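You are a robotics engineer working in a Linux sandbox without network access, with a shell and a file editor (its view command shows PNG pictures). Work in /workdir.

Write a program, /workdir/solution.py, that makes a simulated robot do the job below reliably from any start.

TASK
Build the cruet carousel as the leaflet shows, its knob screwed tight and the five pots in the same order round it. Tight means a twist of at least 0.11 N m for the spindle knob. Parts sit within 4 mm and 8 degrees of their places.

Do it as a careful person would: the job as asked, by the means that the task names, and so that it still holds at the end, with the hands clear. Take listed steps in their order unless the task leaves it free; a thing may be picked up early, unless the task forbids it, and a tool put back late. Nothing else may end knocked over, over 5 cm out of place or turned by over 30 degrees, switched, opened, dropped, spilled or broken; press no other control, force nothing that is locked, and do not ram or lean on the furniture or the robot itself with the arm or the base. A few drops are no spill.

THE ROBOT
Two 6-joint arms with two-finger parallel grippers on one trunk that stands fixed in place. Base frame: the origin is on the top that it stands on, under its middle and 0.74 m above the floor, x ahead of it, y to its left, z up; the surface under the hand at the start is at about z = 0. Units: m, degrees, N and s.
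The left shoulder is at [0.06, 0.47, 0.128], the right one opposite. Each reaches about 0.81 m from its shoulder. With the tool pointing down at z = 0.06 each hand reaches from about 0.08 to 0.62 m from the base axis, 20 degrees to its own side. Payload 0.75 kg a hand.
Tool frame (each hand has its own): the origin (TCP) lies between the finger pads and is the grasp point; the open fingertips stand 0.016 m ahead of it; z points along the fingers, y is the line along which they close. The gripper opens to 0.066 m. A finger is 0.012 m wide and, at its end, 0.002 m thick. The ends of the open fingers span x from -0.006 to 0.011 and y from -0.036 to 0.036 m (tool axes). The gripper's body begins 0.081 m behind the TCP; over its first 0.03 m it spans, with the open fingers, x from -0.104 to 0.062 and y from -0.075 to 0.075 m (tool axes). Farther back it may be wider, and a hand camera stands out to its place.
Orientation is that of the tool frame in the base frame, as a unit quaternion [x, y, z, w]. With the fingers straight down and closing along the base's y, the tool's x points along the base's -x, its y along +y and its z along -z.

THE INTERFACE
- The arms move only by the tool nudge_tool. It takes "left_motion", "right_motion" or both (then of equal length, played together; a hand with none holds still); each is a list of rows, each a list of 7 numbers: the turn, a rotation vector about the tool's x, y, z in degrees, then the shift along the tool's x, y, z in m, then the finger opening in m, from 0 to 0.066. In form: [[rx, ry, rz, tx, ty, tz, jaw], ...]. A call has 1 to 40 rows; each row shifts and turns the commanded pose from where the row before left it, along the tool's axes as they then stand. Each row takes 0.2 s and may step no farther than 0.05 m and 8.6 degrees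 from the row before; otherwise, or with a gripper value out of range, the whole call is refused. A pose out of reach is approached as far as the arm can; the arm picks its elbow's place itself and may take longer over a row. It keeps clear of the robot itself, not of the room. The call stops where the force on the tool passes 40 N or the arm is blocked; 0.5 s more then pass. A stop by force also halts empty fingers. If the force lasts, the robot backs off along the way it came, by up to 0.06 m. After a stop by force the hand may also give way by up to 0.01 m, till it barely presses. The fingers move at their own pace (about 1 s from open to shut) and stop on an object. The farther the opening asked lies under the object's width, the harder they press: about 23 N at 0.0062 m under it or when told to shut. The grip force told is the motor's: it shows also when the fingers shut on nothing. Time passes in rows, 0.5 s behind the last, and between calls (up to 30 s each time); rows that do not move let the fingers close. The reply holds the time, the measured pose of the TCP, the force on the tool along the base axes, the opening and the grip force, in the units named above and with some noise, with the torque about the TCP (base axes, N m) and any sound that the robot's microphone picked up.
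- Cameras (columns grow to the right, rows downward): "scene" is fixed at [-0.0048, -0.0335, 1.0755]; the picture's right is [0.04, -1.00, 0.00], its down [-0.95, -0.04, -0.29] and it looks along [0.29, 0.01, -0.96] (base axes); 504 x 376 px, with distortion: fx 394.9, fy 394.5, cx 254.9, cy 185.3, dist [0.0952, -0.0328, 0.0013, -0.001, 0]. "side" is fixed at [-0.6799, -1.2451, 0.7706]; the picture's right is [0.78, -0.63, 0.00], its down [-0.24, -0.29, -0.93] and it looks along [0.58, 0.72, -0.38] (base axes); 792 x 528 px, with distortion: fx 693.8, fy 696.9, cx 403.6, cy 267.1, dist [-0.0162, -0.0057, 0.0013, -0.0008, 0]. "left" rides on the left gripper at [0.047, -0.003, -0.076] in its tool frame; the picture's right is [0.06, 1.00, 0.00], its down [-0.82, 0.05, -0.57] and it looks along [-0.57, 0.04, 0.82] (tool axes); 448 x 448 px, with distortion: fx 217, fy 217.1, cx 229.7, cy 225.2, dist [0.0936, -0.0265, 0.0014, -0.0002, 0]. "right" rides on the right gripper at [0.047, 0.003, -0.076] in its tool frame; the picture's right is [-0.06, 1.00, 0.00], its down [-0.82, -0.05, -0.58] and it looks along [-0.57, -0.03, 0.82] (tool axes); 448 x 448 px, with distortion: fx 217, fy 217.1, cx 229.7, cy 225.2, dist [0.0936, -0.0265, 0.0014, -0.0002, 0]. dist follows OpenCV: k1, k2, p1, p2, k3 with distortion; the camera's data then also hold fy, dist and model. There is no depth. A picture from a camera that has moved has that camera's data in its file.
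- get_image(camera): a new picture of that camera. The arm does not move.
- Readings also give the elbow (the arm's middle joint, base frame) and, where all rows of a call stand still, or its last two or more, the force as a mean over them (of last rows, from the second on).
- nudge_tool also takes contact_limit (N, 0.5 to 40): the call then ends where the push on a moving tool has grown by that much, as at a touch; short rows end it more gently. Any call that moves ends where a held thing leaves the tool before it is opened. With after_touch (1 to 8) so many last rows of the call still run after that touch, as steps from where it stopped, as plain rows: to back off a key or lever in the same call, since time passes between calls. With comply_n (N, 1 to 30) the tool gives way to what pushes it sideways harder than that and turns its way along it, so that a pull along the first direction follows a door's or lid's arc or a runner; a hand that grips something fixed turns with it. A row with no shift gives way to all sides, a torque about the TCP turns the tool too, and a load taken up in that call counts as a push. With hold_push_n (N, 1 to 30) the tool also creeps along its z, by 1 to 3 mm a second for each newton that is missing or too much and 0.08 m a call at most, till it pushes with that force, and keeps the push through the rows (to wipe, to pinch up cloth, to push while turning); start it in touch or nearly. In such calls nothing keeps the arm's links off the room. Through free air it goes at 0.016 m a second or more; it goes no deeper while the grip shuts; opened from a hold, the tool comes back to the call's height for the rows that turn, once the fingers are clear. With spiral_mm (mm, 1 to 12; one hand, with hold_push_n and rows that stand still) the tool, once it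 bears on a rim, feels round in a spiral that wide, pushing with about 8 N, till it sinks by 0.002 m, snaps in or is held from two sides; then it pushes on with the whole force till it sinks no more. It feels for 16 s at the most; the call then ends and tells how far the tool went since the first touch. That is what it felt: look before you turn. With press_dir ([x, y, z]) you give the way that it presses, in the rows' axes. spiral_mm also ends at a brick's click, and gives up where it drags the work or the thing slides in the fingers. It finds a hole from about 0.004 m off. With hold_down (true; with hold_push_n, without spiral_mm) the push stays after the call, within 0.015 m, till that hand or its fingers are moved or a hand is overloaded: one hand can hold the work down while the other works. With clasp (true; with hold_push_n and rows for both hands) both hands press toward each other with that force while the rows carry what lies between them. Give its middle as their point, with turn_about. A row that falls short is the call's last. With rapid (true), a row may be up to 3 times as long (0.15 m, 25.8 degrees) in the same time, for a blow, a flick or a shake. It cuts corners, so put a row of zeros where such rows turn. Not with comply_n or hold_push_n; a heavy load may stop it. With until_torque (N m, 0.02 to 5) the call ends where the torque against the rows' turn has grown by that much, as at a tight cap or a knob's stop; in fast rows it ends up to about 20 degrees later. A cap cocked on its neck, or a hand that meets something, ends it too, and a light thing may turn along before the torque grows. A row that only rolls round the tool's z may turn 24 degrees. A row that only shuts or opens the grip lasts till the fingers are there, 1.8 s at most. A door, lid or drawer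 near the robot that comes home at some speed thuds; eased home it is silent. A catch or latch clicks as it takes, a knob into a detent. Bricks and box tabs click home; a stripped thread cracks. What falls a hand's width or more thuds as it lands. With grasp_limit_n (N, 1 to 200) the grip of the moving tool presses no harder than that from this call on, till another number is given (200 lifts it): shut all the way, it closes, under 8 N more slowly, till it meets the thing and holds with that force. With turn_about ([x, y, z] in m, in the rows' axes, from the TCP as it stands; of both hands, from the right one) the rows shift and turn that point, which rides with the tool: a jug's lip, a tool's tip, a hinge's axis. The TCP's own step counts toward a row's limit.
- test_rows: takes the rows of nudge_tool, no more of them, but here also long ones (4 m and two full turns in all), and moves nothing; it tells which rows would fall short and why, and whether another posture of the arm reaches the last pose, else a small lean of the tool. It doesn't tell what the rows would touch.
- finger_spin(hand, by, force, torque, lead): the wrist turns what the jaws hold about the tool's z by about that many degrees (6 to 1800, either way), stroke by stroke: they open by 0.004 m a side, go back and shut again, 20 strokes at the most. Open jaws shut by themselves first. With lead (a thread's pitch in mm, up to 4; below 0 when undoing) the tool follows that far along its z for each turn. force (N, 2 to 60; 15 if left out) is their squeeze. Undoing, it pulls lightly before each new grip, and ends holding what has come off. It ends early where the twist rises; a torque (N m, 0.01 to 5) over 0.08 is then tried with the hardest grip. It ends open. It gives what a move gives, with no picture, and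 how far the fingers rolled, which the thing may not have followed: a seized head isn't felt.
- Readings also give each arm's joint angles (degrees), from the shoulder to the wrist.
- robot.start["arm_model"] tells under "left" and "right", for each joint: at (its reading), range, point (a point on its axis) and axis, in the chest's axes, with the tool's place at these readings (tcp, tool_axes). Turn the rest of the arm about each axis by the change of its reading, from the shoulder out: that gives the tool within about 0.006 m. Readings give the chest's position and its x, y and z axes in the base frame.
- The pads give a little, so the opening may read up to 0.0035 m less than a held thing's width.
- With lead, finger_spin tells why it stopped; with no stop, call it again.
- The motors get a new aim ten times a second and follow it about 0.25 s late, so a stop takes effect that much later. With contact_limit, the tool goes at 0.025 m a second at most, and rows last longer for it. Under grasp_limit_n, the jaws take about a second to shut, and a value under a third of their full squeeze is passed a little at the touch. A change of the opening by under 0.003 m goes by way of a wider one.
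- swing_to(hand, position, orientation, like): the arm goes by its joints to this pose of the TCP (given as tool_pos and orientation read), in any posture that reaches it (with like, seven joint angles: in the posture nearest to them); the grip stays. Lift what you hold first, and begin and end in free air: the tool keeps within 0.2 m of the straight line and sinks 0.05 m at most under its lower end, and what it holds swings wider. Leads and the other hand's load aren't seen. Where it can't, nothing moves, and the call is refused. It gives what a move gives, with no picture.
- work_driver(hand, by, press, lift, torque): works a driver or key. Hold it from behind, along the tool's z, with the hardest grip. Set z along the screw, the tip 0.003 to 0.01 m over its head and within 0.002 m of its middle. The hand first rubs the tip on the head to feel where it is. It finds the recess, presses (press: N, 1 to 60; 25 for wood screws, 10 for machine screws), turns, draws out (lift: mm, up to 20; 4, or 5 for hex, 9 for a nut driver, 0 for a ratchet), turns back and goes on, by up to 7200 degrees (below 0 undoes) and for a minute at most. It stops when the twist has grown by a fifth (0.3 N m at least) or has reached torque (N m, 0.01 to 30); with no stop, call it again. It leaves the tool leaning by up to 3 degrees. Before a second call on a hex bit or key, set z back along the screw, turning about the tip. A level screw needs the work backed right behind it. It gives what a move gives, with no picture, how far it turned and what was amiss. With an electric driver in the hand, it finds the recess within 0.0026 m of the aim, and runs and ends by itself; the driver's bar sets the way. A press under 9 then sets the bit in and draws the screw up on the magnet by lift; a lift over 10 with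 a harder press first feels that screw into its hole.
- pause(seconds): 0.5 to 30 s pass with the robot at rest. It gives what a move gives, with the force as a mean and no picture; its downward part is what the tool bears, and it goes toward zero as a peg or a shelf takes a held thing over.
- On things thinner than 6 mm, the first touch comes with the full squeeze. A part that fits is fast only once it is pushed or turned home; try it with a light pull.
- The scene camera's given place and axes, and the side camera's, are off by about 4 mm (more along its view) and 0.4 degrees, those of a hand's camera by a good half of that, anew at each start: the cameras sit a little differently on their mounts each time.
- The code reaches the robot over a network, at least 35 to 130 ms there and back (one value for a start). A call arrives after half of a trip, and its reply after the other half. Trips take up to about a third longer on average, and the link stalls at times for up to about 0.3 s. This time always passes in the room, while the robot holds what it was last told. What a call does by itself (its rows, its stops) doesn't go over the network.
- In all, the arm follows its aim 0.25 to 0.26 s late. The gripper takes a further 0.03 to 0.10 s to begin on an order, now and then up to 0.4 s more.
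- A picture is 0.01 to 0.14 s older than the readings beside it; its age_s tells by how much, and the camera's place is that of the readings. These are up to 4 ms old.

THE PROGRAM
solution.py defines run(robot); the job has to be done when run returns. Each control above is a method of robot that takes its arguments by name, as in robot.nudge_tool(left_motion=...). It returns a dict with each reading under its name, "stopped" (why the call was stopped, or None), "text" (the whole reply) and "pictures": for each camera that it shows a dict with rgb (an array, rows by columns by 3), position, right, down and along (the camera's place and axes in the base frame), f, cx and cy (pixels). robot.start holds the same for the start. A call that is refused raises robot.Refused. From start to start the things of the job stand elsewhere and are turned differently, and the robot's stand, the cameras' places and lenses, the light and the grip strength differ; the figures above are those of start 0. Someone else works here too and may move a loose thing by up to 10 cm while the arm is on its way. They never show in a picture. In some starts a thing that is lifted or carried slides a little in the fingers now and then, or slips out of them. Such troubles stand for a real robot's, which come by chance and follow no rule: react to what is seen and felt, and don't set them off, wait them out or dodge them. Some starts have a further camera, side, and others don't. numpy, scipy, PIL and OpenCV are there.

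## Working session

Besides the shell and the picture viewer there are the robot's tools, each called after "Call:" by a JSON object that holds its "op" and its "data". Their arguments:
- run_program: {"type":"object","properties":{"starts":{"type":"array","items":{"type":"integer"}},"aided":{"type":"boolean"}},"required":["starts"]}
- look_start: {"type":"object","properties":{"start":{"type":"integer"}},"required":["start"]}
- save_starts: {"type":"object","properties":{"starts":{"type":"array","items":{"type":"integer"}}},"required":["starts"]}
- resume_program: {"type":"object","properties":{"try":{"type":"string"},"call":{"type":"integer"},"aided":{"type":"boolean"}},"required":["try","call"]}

Start 0 reads:
t: 0.0
left_tool_pos: [0.3154, 0.4022, 0.2768]
left_orientation: [0.0, 1.0, 0.001, -0.003]
left_ft_force: [0.1, 0.3, -0.2]
left_torque: [0.0, 0.06, -0.02]
left_grip_width: 0.0661
left_grasp_force: 0.1
left_joint angles: [14.9, -17.1, 0.0, 98.6, 0.0, 98.9, 14.9]
left_elbow: [0.0293, 0.4803, 0.4315]
right_tool_pos: [0.3958, -0.4698, 0.2043]
right_orientation: [0.002, 1.0, 0.0, -0.006]
right_ft_force: [-0.1, 0.0, -0.4]
right_torque: [0.02, -0.03, 0.0]
right_grip_width: 0.0659
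right_grasp_force: 0.0
right_joint angles: [0.1, -3.9, 0.0, 99.1, 0.0, 85.5, 0.2]
right_elbow: [0.1002, -0.4684, 0.43]
chest position: [0.0, -0.0002, 0.1278]
chest axes: [[1.0, 0.0, 0.0], [0.0, 1.0, 0.0], [0.0, 0.0, 1.0]]
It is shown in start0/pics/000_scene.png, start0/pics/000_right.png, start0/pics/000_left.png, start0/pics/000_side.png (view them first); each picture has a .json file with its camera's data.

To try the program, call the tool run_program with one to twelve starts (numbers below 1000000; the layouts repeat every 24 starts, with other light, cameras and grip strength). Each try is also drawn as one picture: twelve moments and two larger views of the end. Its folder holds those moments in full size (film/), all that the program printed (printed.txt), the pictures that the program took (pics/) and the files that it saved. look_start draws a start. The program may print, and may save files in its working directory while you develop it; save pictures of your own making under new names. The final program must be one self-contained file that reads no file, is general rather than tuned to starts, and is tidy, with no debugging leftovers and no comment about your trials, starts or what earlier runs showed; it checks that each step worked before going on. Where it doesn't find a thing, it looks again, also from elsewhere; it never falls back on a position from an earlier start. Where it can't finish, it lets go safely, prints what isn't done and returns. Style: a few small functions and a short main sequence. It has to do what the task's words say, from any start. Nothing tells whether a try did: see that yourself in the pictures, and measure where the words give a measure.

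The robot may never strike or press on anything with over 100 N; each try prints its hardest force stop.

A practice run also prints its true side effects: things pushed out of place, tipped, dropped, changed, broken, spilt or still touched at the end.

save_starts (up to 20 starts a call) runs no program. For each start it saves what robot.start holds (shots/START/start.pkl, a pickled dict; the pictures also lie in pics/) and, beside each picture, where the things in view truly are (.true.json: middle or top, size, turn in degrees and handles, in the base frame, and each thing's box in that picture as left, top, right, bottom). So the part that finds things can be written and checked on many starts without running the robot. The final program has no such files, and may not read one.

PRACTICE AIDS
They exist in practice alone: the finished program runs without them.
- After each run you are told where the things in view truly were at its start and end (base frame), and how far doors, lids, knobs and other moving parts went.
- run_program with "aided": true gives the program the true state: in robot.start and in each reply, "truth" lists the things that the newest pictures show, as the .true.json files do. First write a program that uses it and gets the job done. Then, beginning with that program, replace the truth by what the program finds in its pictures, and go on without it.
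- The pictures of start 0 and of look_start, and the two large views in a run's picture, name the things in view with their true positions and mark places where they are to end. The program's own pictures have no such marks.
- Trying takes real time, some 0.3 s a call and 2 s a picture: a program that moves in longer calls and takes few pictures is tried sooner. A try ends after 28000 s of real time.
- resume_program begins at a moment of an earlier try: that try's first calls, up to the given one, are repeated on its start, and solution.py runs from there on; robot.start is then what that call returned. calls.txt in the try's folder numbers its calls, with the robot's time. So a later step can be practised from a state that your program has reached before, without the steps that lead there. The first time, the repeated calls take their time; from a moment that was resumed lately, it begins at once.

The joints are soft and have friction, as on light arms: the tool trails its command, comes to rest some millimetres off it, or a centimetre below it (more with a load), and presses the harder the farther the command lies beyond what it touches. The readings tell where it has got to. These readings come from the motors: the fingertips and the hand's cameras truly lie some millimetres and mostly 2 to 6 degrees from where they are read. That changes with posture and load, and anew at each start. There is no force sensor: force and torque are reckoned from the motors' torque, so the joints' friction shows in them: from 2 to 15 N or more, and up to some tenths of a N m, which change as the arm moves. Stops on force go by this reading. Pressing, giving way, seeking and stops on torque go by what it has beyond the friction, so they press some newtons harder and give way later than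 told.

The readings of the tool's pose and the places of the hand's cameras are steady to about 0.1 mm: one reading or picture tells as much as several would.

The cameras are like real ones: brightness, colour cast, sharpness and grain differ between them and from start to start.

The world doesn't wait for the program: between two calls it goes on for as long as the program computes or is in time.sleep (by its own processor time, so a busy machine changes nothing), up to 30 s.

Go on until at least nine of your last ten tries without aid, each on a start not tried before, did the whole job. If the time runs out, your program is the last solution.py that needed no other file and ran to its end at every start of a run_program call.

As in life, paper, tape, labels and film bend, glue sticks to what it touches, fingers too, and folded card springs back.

```bash
cd /workdir; ls -laR . | head -50; cat start0/pics/*.json; nproc; free -g; python3 -c "import cv2, scipy, numpy; print(cv2.__version__, scipy.__version__, numpy.__version__)"; pip list 2>/dev/null
```

```text
.:
total 16
drwxr-xr-x  4 agent agent 4096 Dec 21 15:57 .
drwxr-xr-x 22 root  root  4096 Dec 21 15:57 ..
drwxr-xr-x  2 agent agent 4096 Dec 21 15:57 pics
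drwxr-xr-x  3 agent agent 4096 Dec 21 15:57 start0

./pics:
total 8
drwxr-xr-x 2 agent agent 4096 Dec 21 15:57 .
drwxr-xr-x 4 agent agent 4096 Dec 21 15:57 ..

./start0:
total 12
drwxr-xr-x 3 agent agent 4096 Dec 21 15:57 .
drwxr-xr-x 4 agent agent 4096 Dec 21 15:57 ..
drwxr-xr-x 2 agent agent 4096 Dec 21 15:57 pics

./start0/pics:
total 1212
drwxr-xr-x 2 agent agent   4096 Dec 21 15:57 .
drwxr-xr-x 3 agent agent   4096 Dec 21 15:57 ..
-rw-r--r-- 1 agent agent    276 Jan  1  1970 000_left.json
-rw-r--r-- 1 agent agent 217638 Jan  1  1970 000_left.png
-rw-r--r-- 1 agent agent    278 Jan  1  1970 000_right.json
-rw-r--r-- 1 agent agent 211100 Jan  1  1970 000_right.png
-rw-r--r-- 1 agent agent    278 Jan  1  1970 000_scene.json
-rw-r--r-- 1 agent agent 259085 Jan  1  1970 000_scene.png
-rw-r--r-- 1 agent agent    278 Jan  1  1970 000_side.json
-rw-r--r-- 1 agent agent 519374 Jan  1  1970 000_side.png
{"position": [0.2699, 0.3997, 0.3532], "right": [-0.061, 0.9982, 0.0024], "down": [0.8205, 0.0487, 0.5697], "along": [0.5685, 0.0367, -0.8219], "f": 217.0, "cx": 229.7, "cy": 225.2, "fy": 217.1, "dist": [0.0936, -0.0265, 0.0014, -0.0002, 0], "model": "radial", "age_s": 0.017}{"position": [0.3499, -0.4663, 0.2796], "right": [0.0622, 0.998, -0.0013], "down": [0.8235, -0.0506, 0.565], "along": [0.5639, -0.0362, -0.8251], "f": 217.0, "cx": 229.7, "cy": 225.2, "fy": 217.1, "dist": [0.0936, -0.0265, 0.0014, -0.0002, 0], "model": "radial", "age_s": 0.025}{"position": [-0.0048, -0.0335, 1.0755], "right": [0.0402, -0.9992, 0.0], "down": [-0.9549, -0.0384, -0.2943], "along": [0.2941, 0.0118, -0.9557], "f": 394.9, "cx": 254.9, "cy": 185.3, "fy": 394.5, "dist": [0.0952, -0.0328, 0.0013, -0.001, 0], "model": "radial", "age_s": 0.099}{"position": [-0.6799, -1.2451, 0.7706], "right": [0.7763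, -0.6304, 0.0], "down": [-0.2377, -0.2927, -0.9262], "along": [0.5839, 0.719, -0.377], "f": 693.8, "cx": 403.6, "cy": 267.1, "fy": 696.9, "dist": [-0.0162, -0.0057, 0.0013, -0.0008, 0], "model": "radial", "age_s": 0.075}2
               total        used        free      shared  buff/cache   available
Mem:               3           0           3           0           0           3
Swap:              0           0           0
4.12.0 1.16.1 2.3.5
```

View /workdir/start0/pics/000_scene.png

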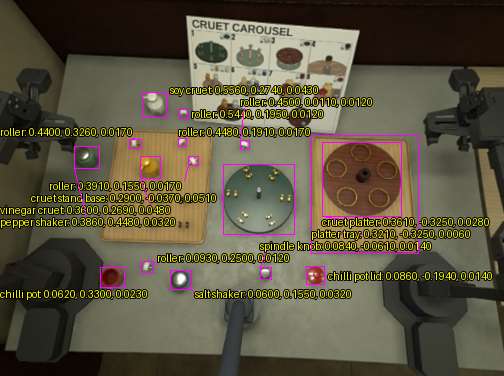

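View /workdir/start0/pics/000_right.png

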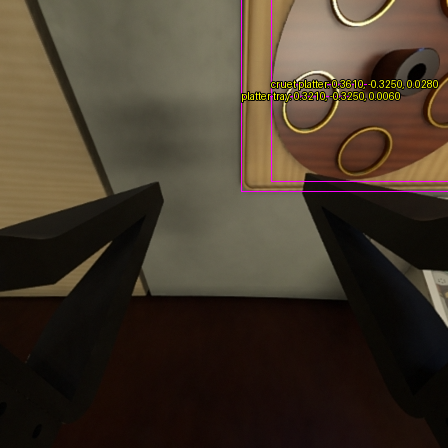

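View /workdir/start0/pics/000_left.png

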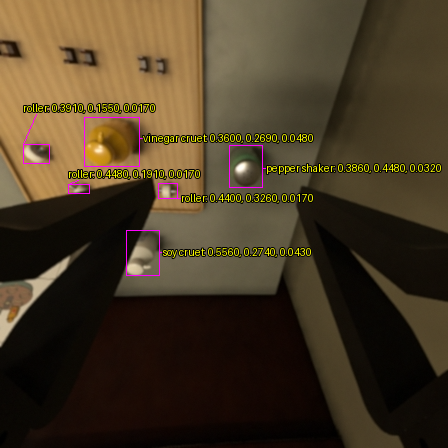

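View /workdir/start0/pics/000_side.png

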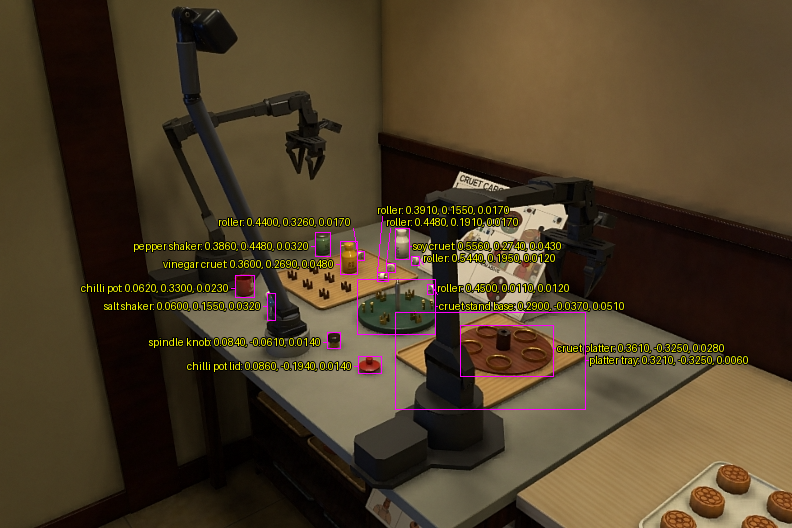

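Call:
{"op": "save_starts", "data": {"starts": [0,1,2,3,4,5,6,7,8,9,10,11]}}

```text
shots/0: start.pkl, pics/000_scene.true.json, pics/000_right.true.json, pics/000_left.true.json, pics/000_side.true.json
shots/1: start.pkl, pics/000_scene.true.json, pics/000_right.true.json, pics/000_left.true.json, pics/000_side.true.json
shots/2: start.pkl, pics/000_scene.true.json, pics/000_right.true.json, pics/000_left.true.json, pics/000_side.true.json
shots/3: start.pkl, pics/000_scene.true.json, pics/000_right.true.json, pics/000_left.true.json, pics/000_side.true.json
shots/4: start.pkl, pics/000_scene.true.json, pics/000_right.true.json, pics/000_left.true.json, pics/000_side.true.json
shots/5: start.pkl, pics/000_scene.true.json, pics/000_right.true.json, pics/000_left.true.json, pics/000_side.true.json
shots/6: start.pkl, pics/000_scene.true.json, pics/000_right.true.json, pics/000_left.true.json, pics/000_side.true.json
shots/7: start.pkl, pics/000_scene.true.json, pics/000_right.true.json, pics/000_left.true.json, pics/000_side.true.json
shots/8: start.pkl, pics/000_scene.true.json, pics/000_right.true.json, pics/000_left.true.json, pics/000_side.true.json
shots/9: start.pkl, pics/000_scene.true.json, pics/000_right.true.json, pics/000_left.true.json, pics/000_side.true.json
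shots/10: start.pkl, pics/000_scene.true.json, pics/000_right.true.json, pics/000_left.true.json, pics/000_side.true.json
shots/11: start.pkl, pics/000_scene.true.json, pics/000_right.true.json, pics/000_left.true.json, pics/000_side.true.json
```

Call:
{"op": "save_starts", "data": {"starts": [12,13,14,15,16,17,18,19,20,21,22,23]}}

```text
shots/12: start.pkl, pics/000_scene.true.json, pics/000_right.true.json, pics/000_left.true.json, pics/000_side.true.json
shots/13: start.pkl, pics/000_scene.true.json, pics/000_right.true.json, pics/000_left.true.json, pics/000_side.true.json
shots/14: start.pkl, pics/000_scene.true.json, pics/000_right.true.json, pics/000_left.true.json, pics/000_side.true.json
shots/15: start.pkl, pics/000_scene.true.json, pics/000_right.true.json, pics/000_left.true.json, pics/000_side.true.json
shots/16: start.pkl, pics/000_scene.true.json, pics/000_right.true.json, pics/000_left.true.json, pics/000_side.true.json
shots/17: start.pkl, pics/000_scene.true.json, pics/000_right.true.json, pics/000_left.true.json, pics/000_side.true.json
shots/18: start.pkl, pics/000_scene.true.json, pics/000_right.true.json, pics/000_left.true.json, pics/000_side.true.json
shots/19: start.pkl, pics/000_scene.true.json, pics/000_right.true.json, pics/000_left.true.json, pics/000_side.true.json
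shots/20: start.pkl, pics/000_scene.true.json, pics/000_right.true.json, pics/000_left.true.json, pics/000_side.true.json
shots/21: start.pkl, pics/000_scene.true.json, pics/000_right.true.json, pics/000_left.true.json, pics/000_side.true.json
shots/22: start.pkl, pics/000_scene.true.json, pics/000_right.true.json, pics/000_left.true.json, pics/000_side.true.json
shots/23: start.pkl, pics/000_scene.true.json, pics/000_right.true.json, pics/000_left.true.json, pics/000_side.true.json
```

```bash
cd /workdir; ls -R shots/0; cat shots/0/pics/000_scene.true.json; python3 -c "
import pickle
d=pickle.load(open('shots/0/start.pkl','rb'))
for k,v in d.items():
    if k=='pictures':
        for c,p in v.items(): print(c,{kk:(vv if kk!='rgb' else vv.shape) for kk,vv in p.items()})
    else: print(k,repr(v))
"
```

```text
shots/0:
pics
start.pkl

shots/0/pics:
000_left.json
000_left.png
000_left.true.json
000_right.json
000_right.png
000_right.true.json
000_scene.json
000_scene.png
000_scene.true.json
000_side.json
000_side.png
000_side.true.json
{"time_s": 0.0, "things": [{"name": "cruet stand base", "centre": [0.29, -0.037, 0.051], "size": [0.2, 0.2, 0.102], "yaw": -93.0, "tilt": 0, "foot_top_z": [0.0, 0.102], "box": [223, 164, 294, 234]}, {"name": "roller", "centre": [0.093, 0.25, 0.012], "size": [0.03, 0.024, 0.024], "yaw": -102.0, "tilt": 10, "foot_top_z": [-0.003, 0.026], "box": [141, 261, 153, 272]}, {"name": "roller", "centre": [0.448, 0.191, 0.017], "size": [0.03, 0.024, 0.024], "yaw": 45.0, "tilt": 10, "foot_top_z": [0.002, 0.031], "box": [178, 138, 186, 146]}, {"name": "roller", "centre": [0.44, 0.326, 0.017], "size": [0.03, 0.024, 0.024], "yaw": -90.0, "tilt": 10, "foot_top_z": [0.002, 0.031], "box": [129, 139, 140, 148]}, {"name": "roller", "centre": [0.391, 0.155, 0.017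], "size": [0.03, 0.024, 0.024], "yaw": -55.0, "tilt": 10, "foot_top_z": [0.002, 0.031], "box": [188, 156, 198, 165]}, {"name": "roller", "centre": [0.544, 0.195, 0.012], "size": [0.03, 0.024, 0.024], "yaw": 6.0, "tilt": 10, "foot_top_z": [-0.003, 0.026], "box": [179, 108, 187, 118]}, {"name": "roller", "centre": [0.45, 0.011, 0.012], "size": [0.03, 0.024, 0.024], "yaw": 167.0, "tilt": 10, "foot_top_z": [-0.003, 0.026], "box": [240, 140, 249, 149]}, {"name": "cruet platter", "centre": [0.361, -0.325, 0.028], "size": [0.22, 0.22, 0.046], "yaw": -90.0, "tilt": 0, "foot_top_z": [0.005, 0.051], "box": [322, 142, 401, 216]}, {"name": "soy cruet", "centre": [0.556, 0.274, 0.043], "size": [0.048, 0.046, 0.086], "yaw": 97.0, "tilt": 0, "foot_top_z": [0.0, 0.086], "box": [142, 92, 166, 117]}, {"name": "vinegar cruet", "centre": [0.36, 0.269, 0.048], "size": [0.048, 0.046, 0.086], "yaw": 161.0, "tilt": 0, "foot_top_z": [0.005, 0.091], "box": [140, 156, 160, 178]}, {"name": "salt shaker", "centre": [0.06, 0.155, 0.032], "size": [0.046, 0.046, 0.064], "yaw": -53.0, "tilt": 0, "foot_top_z": [0.0, 0.064], "box": [170, 270, 191, 289]}, {"name": "pepper shaker", "centre": [0.386, 0.448, 0.032], "size": [0.046, 0.046, 0.064], "yaw": -172.0, "tilt": 0, "foot_top_z": [0.0, 0.064], "box": [74, 146, 99, 168]}, {"name": "chilli pot", "centre": [0.062, 0.33, 0.023], "size": [0.046, 0.046, 0.046], "yaw": -141.0, "tilt": 0, "foot_top_z": [0.0, 0.046], "box": [100, 267, 124, 287]}, {"name": "chilli pot lid", "centre": [0.086, -0.194, 0.014], "size": [0.047, 0.047, 0.028], "yaw": 171.0, "tilt": 0, "foot_top_z": [0.0, 0.028], "box": [306, 266, 324, 284]}, {"name": "spindle knob", "centre": [0.084, -0.061, 0.014], "size": [0.03, 0.03, 0.028], "yaw": -60.0, "tilt": 0, "foot_top_z": [0.0, 0.028], "box":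 [260, 267, 271, 279]}, {"name": "platter tray", "centre": [0.321, -0.325, 0.006], "size": [0.28, 0.33, 0.012], "yaw": -90.0, "tilt": 0, "foot_top_z": [0.0, 0.012], "box": [311, 135, 418, 253]}]}stopped None
text 't: 0.0\nleft_tool_pos: [0.3154, 0.4022, 0.2768]\nleft_orientation: [0.0, 1.0, 0.001, -0.003]\nleft_ft_force: [0.1, 0.3, -0.2]\nleft_torque: [0.0, 0.06, -0.02]\nleft_grip_width: 0.0661\nleft_grasp_force: 0.1\nleft_joint angles: [14.9, -17.1, 0.0, 98.6, 0.0, 98.9, 14.9]\nleft_elbow: [0.0293, 0.4803, 0.4315]\nright_tool_pos: [0.3958, -0.4698, 0.2043]\nright_orientation: [0.002, 1.0, 0.0, -0.006]\nright_ft_force: [-0.1, 0.0, -0.4]\nright_torque: [0.02, -0.03, 0.0]\nright_grip_width: 0.0659\nright_grasp_force: 0.0\nright_joint angles: [0.1, -3.9, 0.0, 99.1, 0.0, 85.5, 0.2]\nright_elbow: [0.1002, -0.4684, 0.43]\nchest position: [0.0, -0.0002, 0.1278]\nchest axes: [[1.0, 0.0, 0.0], [0.0, 1.0, 0.0], [0.0, 0.0, 1.0]]'
t 0.0
left_tool_pos [0.3154, 0.4022, 0.2768]
left_orientation [0.0, 1.0, 0.001, -0.003]
left_ft_force [0.1, 0.3, -0.2]
left_torque [0.0, 0.06, -0.02]
left_grip_width 0.0661
left_grasp_force 0.1
left_joint angles [14.9, -17.1, 0.0, 98.6, 0.0, 98.9, 14.9]
left_elbow [0.0293, 0.4803, 0.4315]
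right_tool_pos [0.3958, -0.4698, 0.2043]
right_orientation [0.002, 1.0, 0.0, -0.006]
right_ft_force [-0.1, 0.0, -0.4]
right_torque [0.02, -0.03, 0.0]
right_grip_width 0.0659
right_grasp_force 0.0
right_joint angles [0.1, -3.9, 0.0, 99.1, 0.0, 85.5, 0.2]
right_elbow [0.1002, -0.4684, 0.43]
chest position [0.0, -0.0002, 0.1278]
chest axes [[1.0, 0.0, 0.0], [0.0, 1.0, 0.0], [0.0, 0.0, 1.0]]
scene {'position': array([-0.0048, -0.0335,  1.0755]), 'right': array([ 0.0402, -0.9992,  0.    ]), 'down': array([-0.9549, -0.0384, -0.2943]), 'along': array([ 0.2941,  0.0118, -0.9557]), 'f': 394.9, 'cx': 254.9, 'cy': 185.3, 'fy': 394.5, 'dist': array([ 0.0952, -0.0328,  0.0013, -0.001 ,  0.    ]), 'model': 'radial', 'age_s': 0.099, 'rgb': (376, 504, 3)}
right {'position': array([ 0.3499, -0.4663,  0.2796]), 'right': array([ 0.0622,  0.998 , -0.0013]), 'down': array([ 0.8235, -0.0506,  0.565 ]), 'along': array([ 0.5639, -0.0362, -0.8251]), 'f': 217.0, 'cx': 229.7, 'cy': 225.2, 'fy': 217.1, 'dist': array([ 0.0936, -0.0265,  0.0014, -0.0002,  0.    ]), 'model': 'radial', 'age_s': 0.025, 'rgb': (448, 448, 3)}
left {'position': array([0.2699, 0.3997, 0.3532]), 'right': array([-0.061 ,  0.9982,  0.0024]), 'down': array([0.8205, 0.0487, 0.5697]), 'along': array([ 0.5685,  0.0367, -0.8219]), 'f': 217.0, 'cx': 229.7, 'cy': 225.2, 'fy': 217.1, 'dist': array([ 0.0936, -0.0265,  0.0014, -0.0002,  0.    ]), 'model': 'radial', 'age_s': 0.017, 'rgb': (448, 448, 3)}
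side {'position': array([-0.6799, -1.2451,  0.7706]), 'right': array([ 0.7763, -0.6304,  0.    ]), 'down': array([-0.2377, -0.2927, -0.9262]), 'along': array([ 0.5839,  0.719 , -0.377 ]), 'f': 693.8, 'cx': 403.6, 'cy': 267.1, 'fy': 696.9, 'dist': array([-0.0162, -0.0057,  0.0013, -0.0008,  0.    ]), 'model': 'radial', 'age_s': 0.075, 'rgb': (528, 792, 3)}
arm_model {'left': {'at': [14.89, -17.05, 0.0, 98.6, -0.04, 98.86, 14.87], 'range': [[-175.0, 175.0], [-104.0, 70.0], [0.0, 0.0], [2.0, 178.0], [-175.0, 175.0], [-105.0, 126.0], [-175.0, 175.0]], 'point': [[0.06, 0.47, -0.048], [0.06, 0.47, 0.0], [0.06, 0.47, 0.0], [0.03, 0.478, 0.3043], [0.2212, 0.4271, 0.3337], [0.3168, 0.4017, 0.3484], [0.3161, 0.402, 0.2437]], 'axis': [[0.0, 0.0, -1.0], [0.257, 0.9664, 0.0], [0.0, 0.0, 0.0], [0.257, 0.9664, 0.0], [-0.9559, 0.2542, -0.147], [0.2569, 0.9664, 0.0007], [0.0067, -0.0025, 1.0]], 'slides': [False, False, False, False, False, False, False], 'tcp': [0.3155, 0.4022, 0.1487], 'tool_axes': [[-1.0, -0.0006, 0.0059], [-0.0006, 1.0, 0.0025], [-0.0059, 0.0025, -1.0]]}, 'right': {'at': [0.05, -3.85, 0.0, 99.08, 0.0, 85.48, 0.18], 'range': [[-175.0, 175.0], [-104.0, 70.0], [0.0, 0.0], [2.0, 178.0], [-175.0, 175.0], [-105.0, 126.0], [-175.0, 175.0]], 'point': [[0.06, -0.47, -0.048], [0.06, -0.47, 0.0], [0.06, -0.47, 0.0], [0.0993, -0.47, 0.3034], [0.2984, -0.4698, 0.2851], [0.398, -0.4697, 0.276], [0.3967, -0.4697, 0.1713]], 'axis': [[0.0, 0.0, 1.0], [-0.0009, 1.0, 0.0], [0.0, 0.0, 0.0], [-0.0009, 1.0, 0.0], [0.9958, 0.0009, -0.0911], [-0.0009, 1.0, 0.0001], [-0.0122, 0.0, -0.9999]], 'slides': [False, False, False, False, False, False, False], 'tcp': [0.3957, -0.4697, 0.0763], 'tool_axes': [[-0.9999, 0.0031, 0.0114], [0.0031, 1.0, 0.0], [-0.0114, 0.0, -0.9999]]}}
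```

```bash
cd /workdir; mkdir -p v; python3 -c "
import cv2,numpy as np,pickle
d=pickle.load(open('shots/0/start.pkl','rb'))
im=d['pictures']['scene']['rgb'][:,:,::-1]
cv2.imwrite('v/s0.png',cv2.resize(im,None,fx=3,fy=3,interpolation=cv2.INTER_CUBIC))
im=d['pictures']['side']['rgb'][:,:,::-1]
cv2.imwrite('v/s0side.png',cv2.resize(im[150:430,200:620],None,fx=3.5,fy=3.5,interpolation=cv2.INTER_CUBIC))
for k in range(2):
  ims=[pickle.load(open(f'shots/{i}/start.pkl','rb'))['pictures']['scene']['rgb'][:,:,::-1] for i in range(12*k,12*k+12)]
  print([i.shape for i in ims])
  cv2.imwrite(f'v/all{k}.png',np.vstack([np.hstack(ims[r*3:r*3+3]) for r in range(4)]))
"
```

```text
[(376, 504, 3), (376, 504, 3), (376, 504, 3), (376, 504, 3), (376, 504, 3), (376, 504, 3), (376, 504, 3), (376, 504, 3), (376, 504, 3), (376, 504, 3), (376, 504, 3), (376, 504, 3)]
[(376, 504, 3), (376, 504, 3), (376, 504, 3), (376, 504, 3), (376, 504, 3), (376, 504, 3), (376, 504, 3), (376, 504, 3), (376, 504, 3), (376, 504, 3), (376, 504, 3), (376, 504, 3)]
```

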